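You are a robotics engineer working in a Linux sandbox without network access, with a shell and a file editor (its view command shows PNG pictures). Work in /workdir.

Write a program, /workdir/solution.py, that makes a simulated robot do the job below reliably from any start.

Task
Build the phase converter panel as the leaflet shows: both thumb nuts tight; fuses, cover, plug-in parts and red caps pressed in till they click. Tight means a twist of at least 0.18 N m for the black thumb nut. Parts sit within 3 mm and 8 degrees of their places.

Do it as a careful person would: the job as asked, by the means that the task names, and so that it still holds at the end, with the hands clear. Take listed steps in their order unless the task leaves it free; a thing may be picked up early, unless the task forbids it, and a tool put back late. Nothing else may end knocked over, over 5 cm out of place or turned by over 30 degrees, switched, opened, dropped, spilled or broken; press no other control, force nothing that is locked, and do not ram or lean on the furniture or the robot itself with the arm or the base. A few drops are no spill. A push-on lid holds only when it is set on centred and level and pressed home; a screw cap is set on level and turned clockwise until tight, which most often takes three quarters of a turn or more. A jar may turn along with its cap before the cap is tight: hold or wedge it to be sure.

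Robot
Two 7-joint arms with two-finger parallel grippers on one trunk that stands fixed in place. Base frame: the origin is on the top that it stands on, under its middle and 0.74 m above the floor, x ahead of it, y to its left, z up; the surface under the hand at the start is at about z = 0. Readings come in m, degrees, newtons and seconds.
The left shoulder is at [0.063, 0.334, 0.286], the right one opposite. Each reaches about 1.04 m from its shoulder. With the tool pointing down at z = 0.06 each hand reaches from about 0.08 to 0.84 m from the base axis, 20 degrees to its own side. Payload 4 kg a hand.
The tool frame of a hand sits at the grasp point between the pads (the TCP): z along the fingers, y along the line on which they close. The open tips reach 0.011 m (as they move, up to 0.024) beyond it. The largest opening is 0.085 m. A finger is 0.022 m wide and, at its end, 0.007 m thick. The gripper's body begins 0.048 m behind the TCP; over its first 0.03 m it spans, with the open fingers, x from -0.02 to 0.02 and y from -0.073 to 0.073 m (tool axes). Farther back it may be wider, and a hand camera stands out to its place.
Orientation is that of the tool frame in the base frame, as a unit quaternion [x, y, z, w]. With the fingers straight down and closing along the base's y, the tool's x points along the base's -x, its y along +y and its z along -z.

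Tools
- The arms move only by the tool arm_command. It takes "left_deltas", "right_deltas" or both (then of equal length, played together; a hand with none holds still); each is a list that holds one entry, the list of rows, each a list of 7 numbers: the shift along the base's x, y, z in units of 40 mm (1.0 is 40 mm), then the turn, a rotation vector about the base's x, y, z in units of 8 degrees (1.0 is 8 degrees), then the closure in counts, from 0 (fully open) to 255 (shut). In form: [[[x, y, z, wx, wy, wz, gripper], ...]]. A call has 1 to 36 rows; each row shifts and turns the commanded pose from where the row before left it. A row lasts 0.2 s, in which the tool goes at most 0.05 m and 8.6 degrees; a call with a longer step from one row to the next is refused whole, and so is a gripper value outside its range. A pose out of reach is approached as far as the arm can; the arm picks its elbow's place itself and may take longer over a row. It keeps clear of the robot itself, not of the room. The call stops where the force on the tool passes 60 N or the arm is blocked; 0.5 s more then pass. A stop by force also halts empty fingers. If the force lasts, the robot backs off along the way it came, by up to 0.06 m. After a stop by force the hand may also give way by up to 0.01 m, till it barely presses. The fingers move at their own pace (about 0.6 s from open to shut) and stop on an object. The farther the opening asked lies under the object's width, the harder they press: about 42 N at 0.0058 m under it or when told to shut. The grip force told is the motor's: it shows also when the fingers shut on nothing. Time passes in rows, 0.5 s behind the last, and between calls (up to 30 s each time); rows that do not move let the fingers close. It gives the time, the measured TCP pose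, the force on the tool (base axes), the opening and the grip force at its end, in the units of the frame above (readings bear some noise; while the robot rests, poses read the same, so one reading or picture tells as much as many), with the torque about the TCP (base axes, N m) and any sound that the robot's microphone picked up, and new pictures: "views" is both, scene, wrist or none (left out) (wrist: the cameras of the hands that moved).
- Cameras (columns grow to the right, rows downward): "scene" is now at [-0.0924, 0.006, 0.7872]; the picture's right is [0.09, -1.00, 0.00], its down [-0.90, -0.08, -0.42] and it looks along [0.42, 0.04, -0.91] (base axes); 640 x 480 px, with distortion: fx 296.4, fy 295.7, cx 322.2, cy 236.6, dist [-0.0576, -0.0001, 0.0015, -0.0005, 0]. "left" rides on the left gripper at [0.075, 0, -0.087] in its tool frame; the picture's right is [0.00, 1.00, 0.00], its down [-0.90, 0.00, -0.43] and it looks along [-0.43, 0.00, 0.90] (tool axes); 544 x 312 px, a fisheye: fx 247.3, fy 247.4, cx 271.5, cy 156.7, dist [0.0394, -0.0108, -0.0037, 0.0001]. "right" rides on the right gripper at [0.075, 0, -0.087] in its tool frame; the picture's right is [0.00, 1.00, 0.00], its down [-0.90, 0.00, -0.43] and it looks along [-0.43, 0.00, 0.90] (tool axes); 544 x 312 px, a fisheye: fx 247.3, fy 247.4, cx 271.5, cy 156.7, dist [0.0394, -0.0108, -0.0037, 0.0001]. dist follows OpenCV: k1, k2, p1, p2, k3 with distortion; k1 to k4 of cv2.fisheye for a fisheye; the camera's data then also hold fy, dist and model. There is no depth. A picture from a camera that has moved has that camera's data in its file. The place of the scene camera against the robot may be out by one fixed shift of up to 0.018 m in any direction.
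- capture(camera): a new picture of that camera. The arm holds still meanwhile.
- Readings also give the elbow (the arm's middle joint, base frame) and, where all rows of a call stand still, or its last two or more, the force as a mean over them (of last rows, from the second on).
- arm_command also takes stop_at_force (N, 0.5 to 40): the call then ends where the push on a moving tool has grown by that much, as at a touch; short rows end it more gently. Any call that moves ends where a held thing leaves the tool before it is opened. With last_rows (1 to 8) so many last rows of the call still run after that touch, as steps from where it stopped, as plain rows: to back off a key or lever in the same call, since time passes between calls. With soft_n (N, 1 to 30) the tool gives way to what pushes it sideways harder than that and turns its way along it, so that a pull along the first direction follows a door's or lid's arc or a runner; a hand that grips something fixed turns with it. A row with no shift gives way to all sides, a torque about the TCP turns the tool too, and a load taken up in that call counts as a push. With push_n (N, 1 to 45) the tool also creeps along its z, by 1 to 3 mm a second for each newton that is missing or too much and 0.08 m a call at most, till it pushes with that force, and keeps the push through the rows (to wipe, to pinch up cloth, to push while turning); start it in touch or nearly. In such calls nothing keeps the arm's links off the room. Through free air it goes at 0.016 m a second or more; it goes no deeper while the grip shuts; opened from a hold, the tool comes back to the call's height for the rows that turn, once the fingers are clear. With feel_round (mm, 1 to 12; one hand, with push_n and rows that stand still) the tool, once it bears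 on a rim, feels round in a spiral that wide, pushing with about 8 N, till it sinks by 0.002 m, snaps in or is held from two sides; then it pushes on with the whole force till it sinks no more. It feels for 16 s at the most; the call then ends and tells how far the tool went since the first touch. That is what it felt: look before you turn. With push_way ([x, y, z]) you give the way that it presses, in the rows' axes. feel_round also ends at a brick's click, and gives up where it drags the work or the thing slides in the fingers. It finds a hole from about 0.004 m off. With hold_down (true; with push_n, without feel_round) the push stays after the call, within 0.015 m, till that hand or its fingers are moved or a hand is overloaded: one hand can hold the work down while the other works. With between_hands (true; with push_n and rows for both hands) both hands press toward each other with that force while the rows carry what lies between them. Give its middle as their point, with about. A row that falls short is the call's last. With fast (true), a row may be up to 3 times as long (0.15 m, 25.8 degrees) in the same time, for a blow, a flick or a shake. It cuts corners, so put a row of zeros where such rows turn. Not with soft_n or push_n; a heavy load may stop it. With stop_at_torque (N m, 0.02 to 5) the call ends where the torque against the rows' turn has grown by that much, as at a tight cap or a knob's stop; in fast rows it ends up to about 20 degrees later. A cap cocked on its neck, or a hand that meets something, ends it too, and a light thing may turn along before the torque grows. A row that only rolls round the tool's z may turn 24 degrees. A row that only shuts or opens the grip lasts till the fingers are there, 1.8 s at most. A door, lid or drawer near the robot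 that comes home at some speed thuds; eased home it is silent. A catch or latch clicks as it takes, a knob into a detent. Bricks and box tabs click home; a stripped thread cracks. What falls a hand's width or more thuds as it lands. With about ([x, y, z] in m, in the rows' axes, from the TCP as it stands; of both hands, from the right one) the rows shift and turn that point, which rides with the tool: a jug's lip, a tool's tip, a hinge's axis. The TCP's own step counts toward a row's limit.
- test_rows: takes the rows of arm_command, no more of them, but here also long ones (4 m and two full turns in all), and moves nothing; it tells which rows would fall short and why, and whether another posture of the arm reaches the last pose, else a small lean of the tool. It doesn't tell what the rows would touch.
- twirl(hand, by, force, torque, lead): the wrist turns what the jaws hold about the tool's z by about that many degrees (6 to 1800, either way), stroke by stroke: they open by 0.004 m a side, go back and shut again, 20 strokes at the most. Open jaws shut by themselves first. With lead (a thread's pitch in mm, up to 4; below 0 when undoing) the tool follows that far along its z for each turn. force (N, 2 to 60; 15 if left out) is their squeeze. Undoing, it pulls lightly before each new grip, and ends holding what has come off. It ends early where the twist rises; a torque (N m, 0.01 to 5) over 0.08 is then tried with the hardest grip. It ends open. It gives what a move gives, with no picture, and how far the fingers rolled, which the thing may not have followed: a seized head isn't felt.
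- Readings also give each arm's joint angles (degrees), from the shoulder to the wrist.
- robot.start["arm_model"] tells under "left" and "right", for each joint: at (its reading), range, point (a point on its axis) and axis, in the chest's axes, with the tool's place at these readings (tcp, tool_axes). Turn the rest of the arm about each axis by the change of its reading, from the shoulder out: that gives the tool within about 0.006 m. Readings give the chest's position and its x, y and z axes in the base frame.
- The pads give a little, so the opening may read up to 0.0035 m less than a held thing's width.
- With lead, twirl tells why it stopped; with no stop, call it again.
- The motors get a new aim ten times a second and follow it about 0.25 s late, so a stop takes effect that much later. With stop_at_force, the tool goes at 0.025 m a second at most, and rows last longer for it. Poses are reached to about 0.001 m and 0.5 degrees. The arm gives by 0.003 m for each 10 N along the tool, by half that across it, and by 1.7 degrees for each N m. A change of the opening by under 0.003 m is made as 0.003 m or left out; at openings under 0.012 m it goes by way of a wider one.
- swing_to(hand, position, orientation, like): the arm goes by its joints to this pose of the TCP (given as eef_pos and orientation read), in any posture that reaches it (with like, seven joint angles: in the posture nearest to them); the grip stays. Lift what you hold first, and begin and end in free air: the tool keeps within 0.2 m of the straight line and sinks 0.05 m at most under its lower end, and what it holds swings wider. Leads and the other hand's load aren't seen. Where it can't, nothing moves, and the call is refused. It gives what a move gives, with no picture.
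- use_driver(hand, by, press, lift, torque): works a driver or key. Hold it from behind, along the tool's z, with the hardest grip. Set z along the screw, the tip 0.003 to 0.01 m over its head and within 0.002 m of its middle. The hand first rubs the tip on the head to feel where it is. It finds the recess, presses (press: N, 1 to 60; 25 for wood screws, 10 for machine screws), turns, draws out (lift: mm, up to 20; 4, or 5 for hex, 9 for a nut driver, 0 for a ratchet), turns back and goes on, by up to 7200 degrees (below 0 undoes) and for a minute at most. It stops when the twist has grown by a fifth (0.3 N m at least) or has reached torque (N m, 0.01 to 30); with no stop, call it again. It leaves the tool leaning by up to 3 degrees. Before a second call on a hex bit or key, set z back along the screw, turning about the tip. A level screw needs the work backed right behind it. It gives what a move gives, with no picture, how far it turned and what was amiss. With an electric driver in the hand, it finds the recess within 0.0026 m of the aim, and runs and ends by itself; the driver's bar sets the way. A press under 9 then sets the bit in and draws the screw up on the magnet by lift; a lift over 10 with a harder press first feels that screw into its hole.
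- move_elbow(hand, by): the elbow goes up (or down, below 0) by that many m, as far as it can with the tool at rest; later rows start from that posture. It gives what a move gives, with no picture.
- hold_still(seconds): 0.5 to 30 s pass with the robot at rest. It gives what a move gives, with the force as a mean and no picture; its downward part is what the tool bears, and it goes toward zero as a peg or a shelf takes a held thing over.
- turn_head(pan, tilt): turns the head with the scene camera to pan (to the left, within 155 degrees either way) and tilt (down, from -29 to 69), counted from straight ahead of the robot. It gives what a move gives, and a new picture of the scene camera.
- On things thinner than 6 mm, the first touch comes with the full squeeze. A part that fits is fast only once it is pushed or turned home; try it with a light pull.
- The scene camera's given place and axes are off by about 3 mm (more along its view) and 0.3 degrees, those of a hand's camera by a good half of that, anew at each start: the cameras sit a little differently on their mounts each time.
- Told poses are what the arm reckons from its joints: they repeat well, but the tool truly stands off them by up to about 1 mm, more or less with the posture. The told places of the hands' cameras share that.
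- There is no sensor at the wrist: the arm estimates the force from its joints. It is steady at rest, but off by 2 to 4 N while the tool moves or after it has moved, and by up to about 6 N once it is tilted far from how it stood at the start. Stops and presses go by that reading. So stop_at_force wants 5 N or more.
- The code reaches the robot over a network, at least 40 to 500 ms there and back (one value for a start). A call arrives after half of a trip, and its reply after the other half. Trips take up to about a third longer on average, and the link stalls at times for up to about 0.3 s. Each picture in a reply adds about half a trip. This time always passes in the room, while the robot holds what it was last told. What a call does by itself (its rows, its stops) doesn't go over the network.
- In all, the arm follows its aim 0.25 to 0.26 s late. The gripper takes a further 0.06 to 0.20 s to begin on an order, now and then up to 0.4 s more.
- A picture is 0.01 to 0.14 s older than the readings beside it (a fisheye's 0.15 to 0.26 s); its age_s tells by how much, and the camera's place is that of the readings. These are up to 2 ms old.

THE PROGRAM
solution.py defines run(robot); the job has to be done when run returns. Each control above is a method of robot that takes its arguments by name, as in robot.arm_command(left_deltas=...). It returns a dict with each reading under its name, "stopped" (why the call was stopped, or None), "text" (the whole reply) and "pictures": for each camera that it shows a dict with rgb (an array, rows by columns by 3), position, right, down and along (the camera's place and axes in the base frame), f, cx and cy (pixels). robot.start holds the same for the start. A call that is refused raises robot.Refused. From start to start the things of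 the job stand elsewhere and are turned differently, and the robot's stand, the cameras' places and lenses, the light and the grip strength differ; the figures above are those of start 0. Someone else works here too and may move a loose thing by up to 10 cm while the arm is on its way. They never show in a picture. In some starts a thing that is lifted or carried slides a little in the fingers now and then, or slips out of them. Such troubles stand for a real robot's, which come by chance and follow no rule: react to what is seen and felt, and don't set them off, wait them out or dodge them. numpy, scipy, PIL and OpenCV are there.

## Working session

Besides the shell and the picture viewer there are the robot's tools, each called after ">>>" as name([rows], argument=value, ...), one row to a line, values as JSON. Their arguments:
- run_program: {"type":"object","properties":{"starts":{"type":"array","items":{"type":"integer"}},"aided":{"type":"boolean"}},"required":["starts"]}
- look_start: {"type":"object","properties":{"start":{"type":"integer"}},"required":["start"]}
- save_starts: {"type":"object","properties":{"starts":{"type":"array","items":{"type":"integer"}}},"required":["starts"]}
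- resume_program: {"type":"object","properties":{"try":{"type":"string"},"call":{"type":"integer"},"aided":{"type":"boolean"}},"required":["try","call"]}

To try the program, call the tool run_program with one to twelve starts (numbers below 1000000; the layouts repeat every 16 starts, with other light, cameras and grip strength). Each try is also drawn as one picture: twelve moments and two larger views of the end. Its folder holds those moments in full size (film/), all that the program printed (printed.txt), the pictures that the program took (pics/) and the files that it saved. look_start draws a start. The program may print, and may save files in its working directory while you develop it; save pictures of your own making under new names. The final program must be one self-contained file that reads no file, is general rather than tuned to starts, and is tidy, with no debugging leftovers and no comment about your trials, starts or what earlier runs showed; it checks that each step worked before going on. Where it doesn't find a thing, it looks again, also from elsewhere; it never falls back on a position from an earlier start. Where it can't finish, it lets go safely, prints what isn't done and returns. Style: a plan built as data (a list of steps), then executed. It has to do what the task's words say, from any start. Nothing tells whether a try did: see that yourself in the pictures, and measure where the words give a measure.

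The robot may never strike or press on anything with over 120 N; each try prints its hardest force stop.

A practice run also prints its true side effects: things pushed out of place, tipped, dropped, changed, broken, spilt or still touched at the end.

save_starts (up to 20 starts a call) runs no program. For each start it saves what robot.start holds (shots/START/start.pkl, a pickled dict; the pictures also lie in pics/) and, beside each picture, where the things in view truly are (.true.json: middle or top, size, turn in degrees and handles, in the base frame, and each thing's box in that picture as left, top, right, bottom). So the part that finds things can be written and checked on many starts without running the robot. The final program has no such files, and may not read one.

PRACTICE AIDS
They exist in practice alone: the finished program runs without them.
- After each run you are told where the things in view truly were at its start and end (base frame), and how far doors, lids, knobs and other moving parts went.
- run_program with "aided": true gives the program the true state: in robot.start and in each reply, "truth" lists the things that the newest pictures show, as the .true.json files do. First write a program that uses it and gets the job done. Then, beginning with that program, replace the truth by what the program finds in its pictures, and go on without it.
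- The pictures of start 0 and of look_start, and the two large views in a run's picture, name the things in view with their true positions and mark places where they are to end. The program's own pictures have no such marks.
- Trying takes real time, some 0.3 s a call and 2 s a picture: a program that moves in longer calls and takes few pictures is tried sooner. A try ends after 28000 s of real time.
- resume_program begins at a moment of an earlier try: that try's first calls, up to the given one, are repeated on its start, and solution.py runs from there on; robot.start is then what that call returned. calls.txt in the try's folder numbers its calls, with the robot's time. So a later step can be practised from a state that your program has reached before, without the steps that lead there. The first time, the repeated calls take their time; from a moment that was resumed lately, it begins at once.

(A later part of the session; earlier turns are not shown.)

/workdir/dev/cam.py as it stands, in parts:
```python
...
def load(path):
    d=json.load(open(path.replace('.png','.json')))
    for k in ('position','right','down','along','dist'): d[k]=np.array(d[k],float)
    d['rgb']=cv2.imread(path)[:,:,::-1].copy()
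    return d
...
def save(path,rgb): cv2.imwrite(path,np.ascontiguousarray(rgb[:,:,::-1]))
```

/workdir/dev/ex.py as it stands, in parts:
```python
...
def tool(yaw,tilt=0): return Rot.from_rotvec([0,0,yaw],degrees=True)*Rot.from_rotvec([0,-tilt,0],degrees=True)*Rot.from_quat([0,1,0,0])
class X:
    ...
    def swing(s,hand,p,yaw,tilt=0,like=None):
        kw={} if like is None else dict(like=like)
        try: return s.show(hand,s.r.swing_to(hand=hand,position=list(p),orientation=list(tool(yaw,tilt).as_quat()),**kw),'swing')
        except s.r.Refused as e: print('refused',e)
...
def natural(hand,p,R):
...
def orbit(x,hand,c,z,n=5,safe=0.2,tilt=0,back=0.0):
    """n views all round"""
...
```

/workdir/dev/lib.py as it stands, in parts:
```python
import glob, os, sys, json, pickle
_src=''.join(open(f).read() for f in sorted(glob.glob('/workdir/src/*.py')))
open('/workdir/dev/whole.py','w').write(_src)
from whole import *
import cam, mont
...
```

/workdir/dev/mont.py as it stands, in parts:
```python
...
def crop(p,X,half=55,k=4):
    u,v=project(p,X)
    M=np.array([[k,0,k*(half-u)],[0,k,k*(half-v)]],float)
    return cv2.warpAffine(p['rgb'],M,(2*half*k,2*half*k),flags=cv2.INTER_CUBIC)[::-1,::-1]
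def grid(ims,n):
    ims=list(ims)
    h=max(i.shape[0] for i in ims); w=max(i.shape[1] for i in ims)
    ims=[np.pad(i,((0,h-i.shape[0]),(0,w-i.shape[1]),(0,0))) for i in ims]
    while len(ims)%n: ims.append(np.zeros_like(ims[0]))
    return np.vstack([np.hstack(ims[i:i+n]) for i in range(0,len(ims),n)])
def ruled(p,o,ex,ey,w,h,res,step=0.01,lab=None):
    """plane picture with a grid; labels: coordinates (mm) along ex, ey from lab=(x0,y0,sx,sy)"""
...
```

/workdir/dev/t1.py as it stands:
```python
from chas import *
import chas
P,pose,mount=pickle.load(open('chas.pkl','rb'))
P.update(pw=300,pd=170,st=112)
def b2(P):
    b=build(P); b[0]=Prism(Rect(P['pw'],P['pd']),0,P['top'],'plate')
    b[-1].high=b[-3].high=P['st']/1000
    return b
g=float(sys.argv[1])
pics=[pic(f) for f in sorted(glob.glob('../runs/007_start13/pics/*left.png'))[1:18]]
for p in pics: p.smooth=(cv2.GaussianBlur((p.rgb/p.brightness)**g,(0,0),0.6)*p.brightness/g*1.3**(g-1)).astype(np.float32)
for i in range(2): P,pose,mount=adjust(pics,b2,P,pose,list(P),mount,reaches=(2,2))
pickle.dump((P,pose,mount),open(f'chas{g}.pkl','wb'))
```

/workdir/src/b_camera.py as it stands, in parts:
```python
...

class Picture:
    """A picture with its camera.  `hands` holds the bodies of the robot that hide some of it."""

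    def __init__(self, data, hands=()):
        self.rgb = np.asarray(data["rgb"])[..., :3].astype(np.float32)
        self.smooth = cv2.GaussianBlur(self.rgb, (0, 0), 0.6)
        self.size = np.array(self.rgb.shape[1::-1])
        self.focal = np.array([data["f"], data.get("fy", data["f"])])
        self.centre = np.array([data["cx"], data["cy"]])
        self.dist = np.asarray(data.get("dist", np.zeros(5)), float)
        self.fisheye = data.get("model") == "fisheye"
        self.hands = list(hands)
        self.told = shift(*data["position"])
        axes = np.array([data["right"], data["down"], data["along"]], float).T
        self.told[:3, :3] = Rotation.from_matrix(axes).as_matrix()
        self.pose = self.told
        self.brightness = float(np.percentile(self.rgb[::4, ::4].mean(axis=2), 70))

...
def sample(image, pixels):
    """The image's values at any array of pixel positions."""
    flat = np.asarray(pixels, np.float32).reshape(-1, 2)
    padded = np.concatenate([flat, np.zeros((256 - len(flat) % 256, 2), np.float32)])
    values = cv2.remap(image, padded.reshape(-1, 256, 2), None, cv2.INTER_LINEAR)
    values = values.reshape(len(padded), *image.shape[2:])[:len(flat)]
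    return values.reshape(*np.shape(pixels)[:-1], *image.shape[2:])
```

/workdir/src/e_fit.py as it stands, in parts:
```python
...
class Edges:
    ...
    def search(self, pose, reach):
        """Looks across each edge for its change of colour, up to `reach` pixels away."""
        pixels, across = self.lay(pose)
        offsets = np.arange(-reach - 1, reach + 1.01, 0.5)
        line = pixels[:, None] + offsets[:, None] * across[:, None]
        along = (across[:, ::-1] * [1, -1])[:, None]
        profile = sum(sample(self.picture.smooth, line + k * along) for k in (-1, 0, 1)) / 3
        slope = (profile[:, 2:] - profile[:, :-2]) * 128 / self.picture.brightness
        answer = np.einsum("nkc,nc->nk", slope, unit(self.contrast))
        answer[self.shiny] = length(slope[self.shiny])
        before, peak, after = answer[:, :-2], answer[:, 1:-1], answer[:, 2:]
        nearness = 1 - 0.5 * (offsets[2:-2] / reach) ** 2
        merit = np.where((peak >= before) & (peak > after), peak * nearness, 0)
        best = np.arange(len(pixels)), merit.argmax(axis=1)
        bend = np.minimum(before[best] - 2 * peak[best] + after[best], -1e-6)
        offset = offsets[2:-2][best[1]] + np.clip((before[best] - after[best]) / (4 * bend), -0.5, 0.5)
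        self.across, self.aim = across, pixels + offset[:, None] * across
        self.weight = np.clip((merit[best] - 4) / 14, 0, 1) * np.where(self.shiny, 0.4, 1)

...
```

```bash
cd /workdir/dev; python3 - <<'E'
s=open('lib.py').read()
s=s.replace("import glob, os, sys, json, pickle\n","import glob, os, sys, json, pickle\nos.environ['OMP_NUM_THREADS']=os.environ['OPENBLAS_NUM_THREADS']='1'\n")
s=s.replace("open('/workdir/dev/whole.py','w').write(_src)\n","if not os.path.exists('/workdir/dev/whole.py') or open('/workdir/dev/whole.py').read()!=_src:\n    open('/workdir/dev/whole.tmp%d'%os.getpid(),'w').write(_src); os.replace('/workdir/dev/whole.tmp%d'%os.getpid(),'/workdir/dev/whole.py')\nsys.dont_write_bytecode=True\n")
open('lib.py','w').write(s)
E
rm -rf __pycache__; (python3 t1.py 1.6 > o1 & python3 t1.py 2.2 > o2; wait); for o in o1 o2; do grep -E "^n |^\{|^view" $o | tail -3; done
```

```text
n 20657 rms 0.318 pose [315.1 200.2   0. ] -90.0 mount [ 0.08 -1.9   1.86] [-0.264 -0.021  0.034]
{'top': 29.1, 'ro': 23.84, 'ri': 20.82, 'rx': 0.03, 'rp': 52.21, 'ry': 46.42, 'rt': 41.09, 'cx': -112.43, 'cy': -39.9, 'ct': 40.56, 'bx': -48.15, 'by': -39.94, 'bt': 40.64, 'wall': 7.88, 'gap': 1.39, 'floor': 32.34, 'csw': 22.26, 'csy': 13.55, 'bsw': 17.28, 'bsy': 8.53, 'gsw': 10.19, 'gsy': 10.03, 'sd': 4.2, 'gx': 125.54, 'gy': -39.97, 'gt': 40.42, 'fw': 92.68, 'fd': 62.68, 'fx': 44.17, 'fy': -40.01, 'ft': 36.88, 'fp': 32.13, 'ky': 20.82, 'kw': 13.29, 'kd': 9.86, 'kt': 42.12, 'jw': 1.56, 'jx': 9.75, 'jt': 53.48, 'ew': 9.58, 'ed': 2.72, 'ey': 27.6, 'et': 49.6, 'pr': 6.62, 'px': 104.29, 'py': 46.4, 'pt': 96.39, 'sr': 2.88, 'pw': 298.79, 'pd': 168.64, 'st': 110.92}
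view sd [0.26 0.22 0.24] [0.021 0.024 0.027]
n 19725 rms 0.319 pose [315.1 200.2   0. ] -90.01 mount [ 0.09 -1.7   1.65] [-0.25  -0.026  0.042]
{'top': 29.4, 'ro': 23.94, 'ri': 20.73, 'rx': 0.03, 'rp': 52.18, 'ry': 46.4, 'rt': 41.3, 'cx': -112.35, 'cy': -39.84, 'ct': 41.04, 'bx': -48.11, 'by': -39.89, 'bt': 41.15, 'wall': 7.93, 'gap': 1.58, 'floor': 32.79, 'csw': 22.05, 'csy': 13.54, 'bsw': 17.07, 'bsy': 8.51, 'gsw': 9.96, 'gsy': 10.03, 'sd': 4.01, 'gx': 125.44, 'gy': -39.93, 'gt': 40.94, 'fw': 92.8, 'fd': 62.88, 'fx': 44.15, 'fy': -39.97, 'ft': 37.14, 'fp': 32.12, 'ky': 20.8, 'kw': 13.08, 'kd': 9.7, 'kt': 42.5, 'jw': 1.5, 'jx': 9.74, 'jt': 53.87, 'ew': 9.45, 'ed': 2.5, 'ey': 27.53, 'et': 49.95, 'pr': 6.65, 'px': 104.23, 'py': 46.4, 'pt': 96.75, 'sr': 2.92, 'pw': 298.58, 'pd': 168.45, 'st': 111.17}
view sd [0.24 0.21 0.24] [0.021 0.025 0.029]
```

```bash
cd /workdir; python3 - <<'E'
s=open('src/b_camera.py').read()
s=s.replace("        self.smooth = cv2.GaussianBlur(self.rgb, (0, 0), 0.6)\n","")
s=s.replace("""70))
""","""70))
        self.light = cv2.GaussianBlur((self.rgb / self.brightness) ** GAMMA, (0, 0), 0.6)
""")
s=s.replace("class Picture:","GAMMA = 2.2\n\n\nclass Picture:")
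open('src/b_camera.py','w').write(s)
s=open('src/e_fit.py').read()
s=s.replace("sample(self.picture.smooth,","sample(self.picture.light,")
s=s.replace("""        slope = (profile[:, 2:] - profile[:, :-2]) * 128 / self.picture.brightness
""","""        gain = 128 / GAMMA / np.maximum(profile.mean(axis=(1, 2)), 0.02) ** (1 - 1 / GAMMA)
        slope = (profile[:, 2:] - profile[:, :-2]) * gain[:, None, None]
""")
open('src/e_fit.py','w').write(s)
E
cd dev; python3 -c "
from mont import *
ims=[]
for s in (14,0,12,13):
    p=load(f'../shots/{s}/pics/000_scene.png')
    ims.append(ruled(p,[1.2,1.1,0],[0,-1,0],[-1,0,0],2.2,1.5,0.0025,step=0.1,lab=(1.1,1.2,-1,-1)))
save('../pics/a.png',grid(ims,2))
"
```

```text
(no output)
```

View /workdir/pics/a.png

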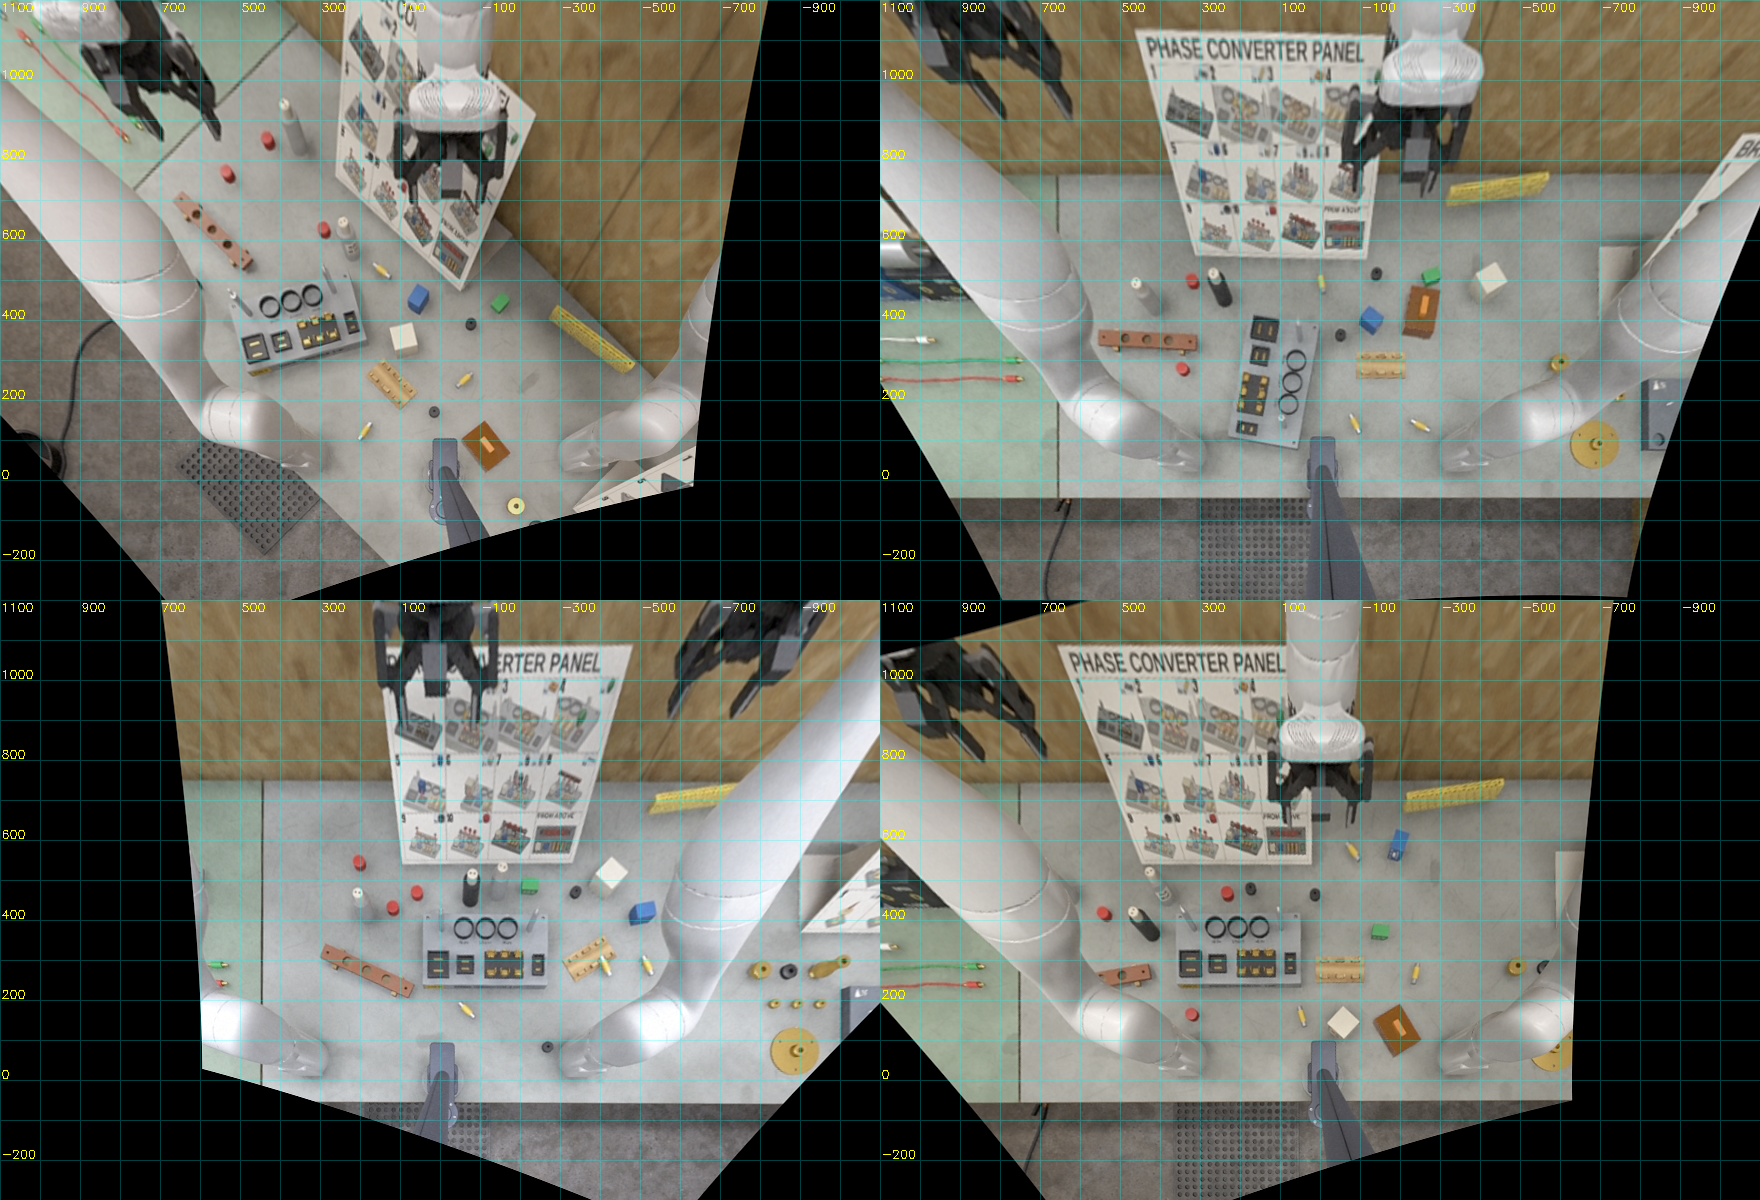

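```bash
cd /workdir; cat dev/ex.py - > solution.py <<'E'
def run(robot):
    x=X(robot); T=x.T
    orbit(x,'right',[0.385,-0.245],0.09,6,0.16,back=0.02)
    orbit(x,'right',[0.385,-0.245],0.11,3,0.2,tilt=25,back=0.05)
    c=T['white contactor'][0]['centre']
    orbit(x,'right',c[:2],0.10,4,0.2,tilt=20,back=0.03)
    # timing of swings
    p=[0.4,-0.3,0.25]
    x.swing('right',p,180,0,natural('right',p,tool(180)))
    for p,y in (([0.4,-0.28,0.25],180),([0.4,-0.2,0.25],180),([0.4,-0.2,0.25],150),([0.3,0.0,0.25],150),([0.4,-0.5,0.25],150),([0.4,-0.5,0.25],60)):
        x.swing('right',p,y,0,natural('right',p,tool(y)))
E
```

```text
(no output)
```

>>> run_program(starts=[0], aided=true)

```text
start 0: the program ran to its end; ended at 117 s after 52 calls; force stops 0; side effects: none; picture: runs/008_start0/film.png
truly, at the start (base frame, m): panel chassis middle [0.227, 0.116, 0.056], turned 170.0 degrees; run capacitor middle [0.416, 0.409, 0.044], turned 158.0 degrees; start capacitor middle [0.438, 0.24, 0.044], turned 170.0 degrees; run capacitor middle [0.193, 0.492, 0.044], turned 58.0 degrees; brown clamp strap middle [0.329, 0.421, 0.016], turned -93.0 degrees; red terminal cap middle [0.263, 0.34, 0.009], turned -121.0 degrees; red terminal cap middle [0.477, 0.315, 0.009], turned -150.0 degrees; red terminal cap middle [0.341, 0.594, 0.009], turned -172.0 degrees; black thumb nut middle [0.345, -0.045, 0.008], turned 164.0 degrees; black thumb nut middle [0.493, -0.133, 0.008], turned -134.0 degrees; white contactor middle [0.459, -0.394, 0.022], turned 39.0 degrees; blue start relay middle [0.375, -0.118, 0.017], turned -35.0 degrees; green terminal block middle [0.485, -0.265, 0.01], turned 127.0 degrees; cartridge fuse middle [0.126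, -0.239, 0.007], turned 150.0 degrees; cartridge fuse middle [0.13, -0.081, 0.007], turned 116.0 degrees; cartridge fuse middle [0.474, 0.001, 0.007], turned -79.0 degrees
truly, at the end (base frame, m): panel chassis middle [0.227, 0.116, 0.056], turned 170.0 degrees; run capacitor middle [0.416, 0.409, 0.044], turned 158.0 degrees; start capacitor middle [0.438, 0.24, 0.044], turned 170.0 degrees; run capacitor middle [0.193, 0.492, 0.044], turned 58.0 degrees; brown clamp strap middle [0.329, 0.421, 0.016], turned -93.0 degrees; red terminal cap middle [0.263, 0.34, 0.009], turned -121.0 degrees; red terminal cap middle [0.477, 0.315, 0.009], turned -150.0 degrees; red terminal cap middle [0.341, 0.594, 0.009], turned -172.0 degrees; black thumb nut middle [0.345, -0.045, 0.008], turned 164.0 degrees; black thumb nut middle [0.493, -0.133, 0.008], turned -134.0 degrees; white contactor middle [0.459, -0.394, 0.022], turned 39.0 degrees; blue start relay middle [0.375, -0.118, 0.017], turned -35.0 degrees; green terminal block middle [0.485, -0.265, 0.01], turned 127.0 degrees; cartridge fuse middle [0.126, -0.239, 0.007], turned 150.0 degrees; cartridge fuse middle [0.13, -0.081, 0.007], turned 116.0 degrees; cartridge fuse middle [0.474, 0.001, 0.007], turned -79.0 degrees
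o right 75.5 None [0.4595, -0.3942, 0.1999] [0.937, 0.349, 0.001, 0.0] [8.1, 20.2, 23.3, 104.3, -9.4, 57.3, 59.8] 0.085 [0.8, 0.6, 0.1] 0.0
go right 77.0 None [0.4812, -0.3742, 0.0995] [0.923, 0.342, -0.164, 0.061] [18.6, 42.2, 25.7, 93.4, -3.5, 62.3, 46.0] 0.085 [0.2, 0.8, -1.0] 0.0
go right 78.6 None [0.4595, -0.3943, 0.2005] [0.937, 0.35, 0.001, 0.0] [7.8, 20.1, 22.9, 104.3, -9.1, 57.3, 59.7] 0.085 [-0.2, -0.2, -0.5] 0.0
go right 82.1 None [0.4593, -0.3942, 0.2007] [0.87, -0.492, 0.0, -0.001] [24.4, 23.7, 46.7, 104.8, -19.8, 60.0, -29.0] 0.085 [-0.3, 0.1, 0.1] 0.0
go right 83.7 None [0.4742, -0.4196, 0.0995] [0.856, -0.487, -0.149, -0.085] [0.9, 44.1, 36.1, 94.0, -35.5, 71.7, -10.1] 0.085 [0.7, 1.3, -0.1] 0.2
go right 85.3 None [0.4595, -0.3943, 0.2006] [0.869, -0.494, -0.001, -0.001] [24.6, 23.9, 47.0, 104.6, -20.1, 60.2, -29.0] 0.085 [-0.8, 0.5, -1.4] 0.1
go right 88.8 None [0.459, -0.3945, 0.2003] [-0.183, 0.983, 0.002, 0.001] [38.8, 35.0, 74.8, 105.4, -36.7, 68.8, -111.1] 0.085 [-0.1, 0.2, -0.2] 0.1
go right 90.7 None [0.4315, -0.4042, 0.1003] [-0.179, 0.969, 0.032, 0.17] [12.1, 27.2, 45.8, 133.4, -72.8, 35.8, -66.4] 0.085 [0.2, 1.3, -0.8] 0.1
go right 92.7 None [0.4586, -0.3938, 0.1993] [-0.18, 0.984, 0.0, 0.001] [38.3, 33.8, 72.7, 105.5, -35.1, 67.6, -113.2] 0.085 [-0.6, 1.0, -0.3] 0.1
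go right 94.1 None [0.4588, -0.3945, 0.2401] [-0.183, 0.983, 0.0, -0.003] [40.1, 31.0, 75.3, 100.7, -31.1, 73.4, -116.2] 0.085 [-0.9, -0.1, -0.9] 0.0
swing right 100.4 None [0.4001, -0.3003, 0.2498] [1.0, -0.001, -0.001, 0.001] [8.3, 8.3, 4.0, 108.7, -0.6, 63.1, -4.2] 0.085 [0.3, 1.6, -0.5] 0.0
swing right 101.3 None [0.3998, -0.2794, 0.2498] [1.0, -0.001, -0.001, 0.001] [10.6, 8.7, 2.7, 108.3, -0.3, 63.2, -8.0] 0.085 [-0.1, 0.3, -0.1] 0.2
swing right 102.7 None [0.4007, -0.1992, 0.2498] [1.0, -0.001, 0.0, 0.001] [19.4, 11.5, -1.8, 104.8, 0.5, 63.8, -21.5] 0.085 [0.4, 0.5, 0.0] 0.0
swing right 104.9 None [0.3997, -0.2001, 0.2499] [0.966, -0.258, 0.001, 0.0] [22.5, 11.1, 2.1, 105.1, -0.4, 63.7, -50.2] 0.085 [0.0, 0.7, -0.2] 0.1
swing right 107.3 None [0.2999, 0.0006, 0.2501] [0.966, -0.258, 0.002, 0.0] [53.5, 16.8, -0.7, 97.5, 0.5, 65.7, -84.2] 0.085 [0.5, 1.7, 0.1] 0.1
swing right 112.2 None [0.3998, -0.4999, 0.2497] [0.966, -0.259, -0.001, 0.0] [-25.4, 13.3, 1.7, 102.3, -0.5, 64.5, -2.6] 0.085 [-1.2, 1.8, -0.4] 0.0
swing right 117.4 None [0.4001, -0.4998, 0.2498] [-0.499, 0.867, -0.002, 0.001] [-24.7, 13.1, 2.4, 102.6, -0.6, 64.2, -92.7] 0.085 [0.1, 0.6, -0.6] 0.1
```

```bash
cd /workdir/dev; python3 -c "
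from mont import *
R=sorted(glob.glob('../runs/008_start0/pics/*right.png'))[1:]
ims=[crop(load(f),[0.385,-0.245,0.03],100,2) for f in R[:9]]+[crop(load(f),[0.459,-0.394,0.022],66,3) for f in R[9:12]]
save('../pics/a.png',grid(ims,4))
"
```

```text
(no output)
```

View /workdir/pics/a.png

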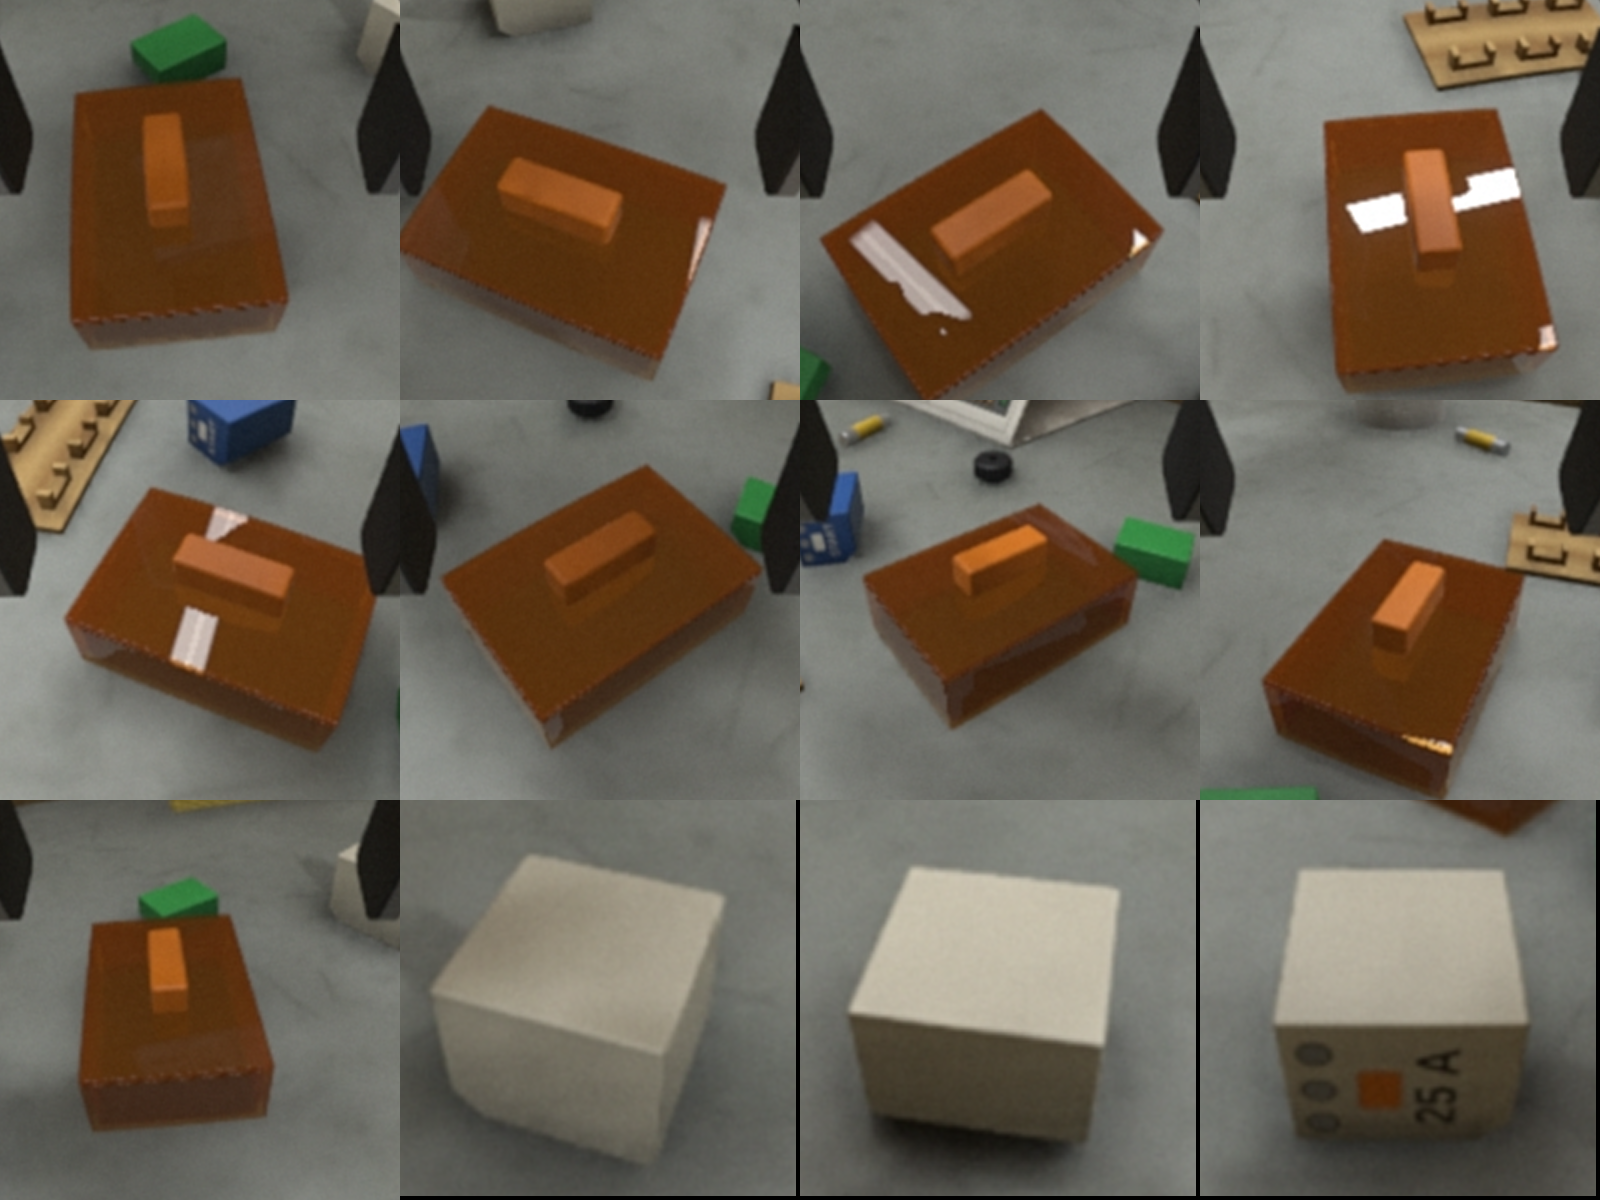

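```bash
cd /workdir; ls; wc -l src/*.py dev/*.py; cat src/a_base.py src/b_camera.py
```

```text
dev
pics
runs
shots
solution.py
src
start0
   89 src/a_base.py
   84 src/b_camera.py
  146 src/c_solids.py
   17 src/d_models.py
  111 src/e_fit.py
   43 dev/ba.py
   45 dev/cam.py
   31 dev/chas.py
   48 dev/ex.py
   27 dev/lib.py
   25 dev/mont.py
   28 dev/sweep.py
   13 dev/t1.py
  443 dev/whole.py
 1150 total
"""Builds the phase converter panel as its leaflet shows.

The parts are found by their colours and measured by fitting solid models to the edges in the
hand cameras' pictures.  The job is the list PLAN at the end of this file: each step takes one
part, sets it in its place on the chassis, makes it fast and checks the result.

Lengths are in metres and angles in degrees.  A pose is a 4 x 4 matrix in the base frame.
"""

from dataclasses import dataclass, field

import cv2
import numpy as np
from scipy.spatial.transform import Rotation

MM = 0.001
UP = np.array([0.0, 0.0, 1.0])


class Setback(Exception):
    """A step did not go as meant; it may be tried again after a new look."""


# ---------------------------------------------------------------------------------------------
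# Poses
# ---------------------------------------------------------------------------------------------

def shift(x=0.0, y=0.0, z=0.0):
    pose = np.eye(4)
    pose[:3, 3] = x, y, z
    return pose


def turn(x=0.0, y=0.0, z=0.0):
    """The turn by a rotation vector."""
    pose = np.eye(4)
    pose[:3, :3] = Rotation.from_rotvec([x, y, z], degrees=True).as_matrix()
    return pose


def inverse(pose):
    back = np.eye(4)
    back[:3, :3] = pose[:3, :3].T
    back[:3, 3] = -pose[:3, :3].T @ pose[:3, 3]
    return back


def carry(pose, points):
    return np.asarray(points, float) @ pose[:3, :3].T + pose[:3, 3]


def spot(pose):
    return pose[:3, 3]


def turn_between(first, second):
    """The rotation vector, in base axes, that takes the first pose's axes to the second's."""
    return Rotation.from_matrix(second[:3, :3] @ first[:3, :3].T).as_rotvec(degrees=True)


def length(vectors):
    return np.linalg.norm(vectors, axis=-1)


def unit(vectors):
    return vectors / np.maximum(length(vectors), 1e-12)[..., None]


def angle_between(first, second):
    return np.degrees(np.arccos(np.clip(unit(first) @ unit(second), -1, 1)))


def bearing(vector):
    return np.degrees(np.arctan2(vector[1], vector[0]))


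def wrapped(angle):
    return (angle + 180) % 360 - 180


def hand_down(heading, lean=0.0):
    """A tool that points down and whose camera looks toward the heading; a lean tips it ahead."""
    return turn(z=heading) @ turn(y=180 - lean)


def twisted(pose, twist, frame):
    """The pose moved by a small shift (m) and turn (radians), given in the axes of a frame."""
    step = shift(*twist[:3]) @ turn(*np.degrees(twist[3:]))
    return frame @ step @ inverse(frame) @ pose


# ---------------------------------------------------------------------------------------------
# Cameras
# ---------------------------------------------------------------------------------------------

GAMMA = 2.2


class Picture:
    """A picture with its camera.  `hands` holds the bodies of the robot that hide some of it."""

    def __init__(self, data, hands=()):
        self.rgb = np.asarray(data["rgb"])[..., :3].astype(np.float32)
        self.size = np.array(self.rgb.shape[1::-1])
        self.focal = np.array([data["f"], data.get("fy", data["f"])])
        self.centre = np.array([data["cx"], data["cy"]])
        self.dist = np.asarray(data.get("dist", np.zeros(5)), float)
        self.fisheye = data.get("model") == "fisheye"
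        self.hands = list(hands)
        self.told = shift(*data["position"])
        axes = np.array([data["right"], data["down"], data["along"]], float).T
        self.told[:3, :3] = Rotation.from_matrix(axes).as_matrix()
        self.pose = self.told
        self.brightness = float(np.percentile(self.rgb[::4, ::4].mean(axis=2), 70))
        self.light = cv2.GaussianBlur((self.rgb / self.brightness) ** GAMMA, (0, 0), 0.6)

    def _stretch(self, angle):
        return 1 + np.polyval([*self.dist[3::-1], 0], angle ** 2)

    def _warp(self, flat):
        k1, k2, p1, p2, k3 = self.dist
        a, b = flat[..., 0], flat[..., 1]
        r2 = np.minimum(a * a + b * b, 3.0)
        skew = np.stack([2 * p1 * a * b + p2 * (r2 + 2 * a * a),
                         2 * p2 * a * b + p1 * (r2 + 2 * b * b)], axis=-1)
        return flat * (1 + r2 * (k1 + r2 * (k2 + r2 * k3)))[..., None] + skew

    def project(self, points):
        seen = carry(inverse(self.pose), points)
        if self.fisheye:
            angle = np.minimum(np.arctan2(length(seen[..., :2]), seen[..., 2]), 1.6)
            flat = unit(seen[..., :2]) * (angle * self._stretch(angle))[..., None]
        else:
            flat = self._warp(seen[..., :2] / np.maximum(seen[..., 2:], 1e-3))
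        return flat * self.focal + self.centre

    def rays(self, pixels):
        warped = (np.asarray(pixels, float) - self.centre) / self.focal
        if self.fisheye:
            angle = radius = length(warped)
            for _ in range(5):
                angle = radius / self._stretch(angle)
            sideways, ahead = unit(warped) * np.sin(angle)[..., None], np.cos(angle)
        else:
            sideways, ahead = warped, np.ones(warped.shape[:-1])
            for _ in range(12):
                sideways = sideways + warped - self._warp(sideways)
        return unit(np.concatenate([sideways, ahead[..., None]], axis=-1)) @ self.pose[:3, :3].T

    def on_level(self, pixels, height):
        """Where the pixels' rays meet a level plane."""
        rays = self.rays(pixels)
        reach = (height - self.pose[2, 3]) / np.minimum(rays[..., 2], -1e-3)
        return spot(self.pose) + rays * reach[..., None]

    def shows(self, pixels, margin=2):
        inside = np.all((pixels >= margin) & (pixels <= self.size - 1 - margin), axis=-1)
        if self.fisheye:
            inside &= length(pixels - self.centre) < self.size[0] / 2 - 4 - margin
        return inside

    def scale_at(self, point):
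        """Metres to a pixel."""
        return length(point - spot(self.pose)) / self.focal[0]


def sample(image, pixels):
    """The image's values at any array of pixel positions."""
    flat = np.asarray(pixels, np.float32).reshape(-1, 2)
    padded = np.concatenate([flat, np.zeros((256 - len(flat) % 256, 2), np.float32)])
    values = cv2.remap(image, padded.reshape(-1, 256, 2), None, cv2.INTER_LINEAR)
    values = values.reshape(len(padded), *image.shape[2:])[:len(flat)]
    return values.reshape(*np.shape(pixels)[:-1], *image.shape[2:])
```

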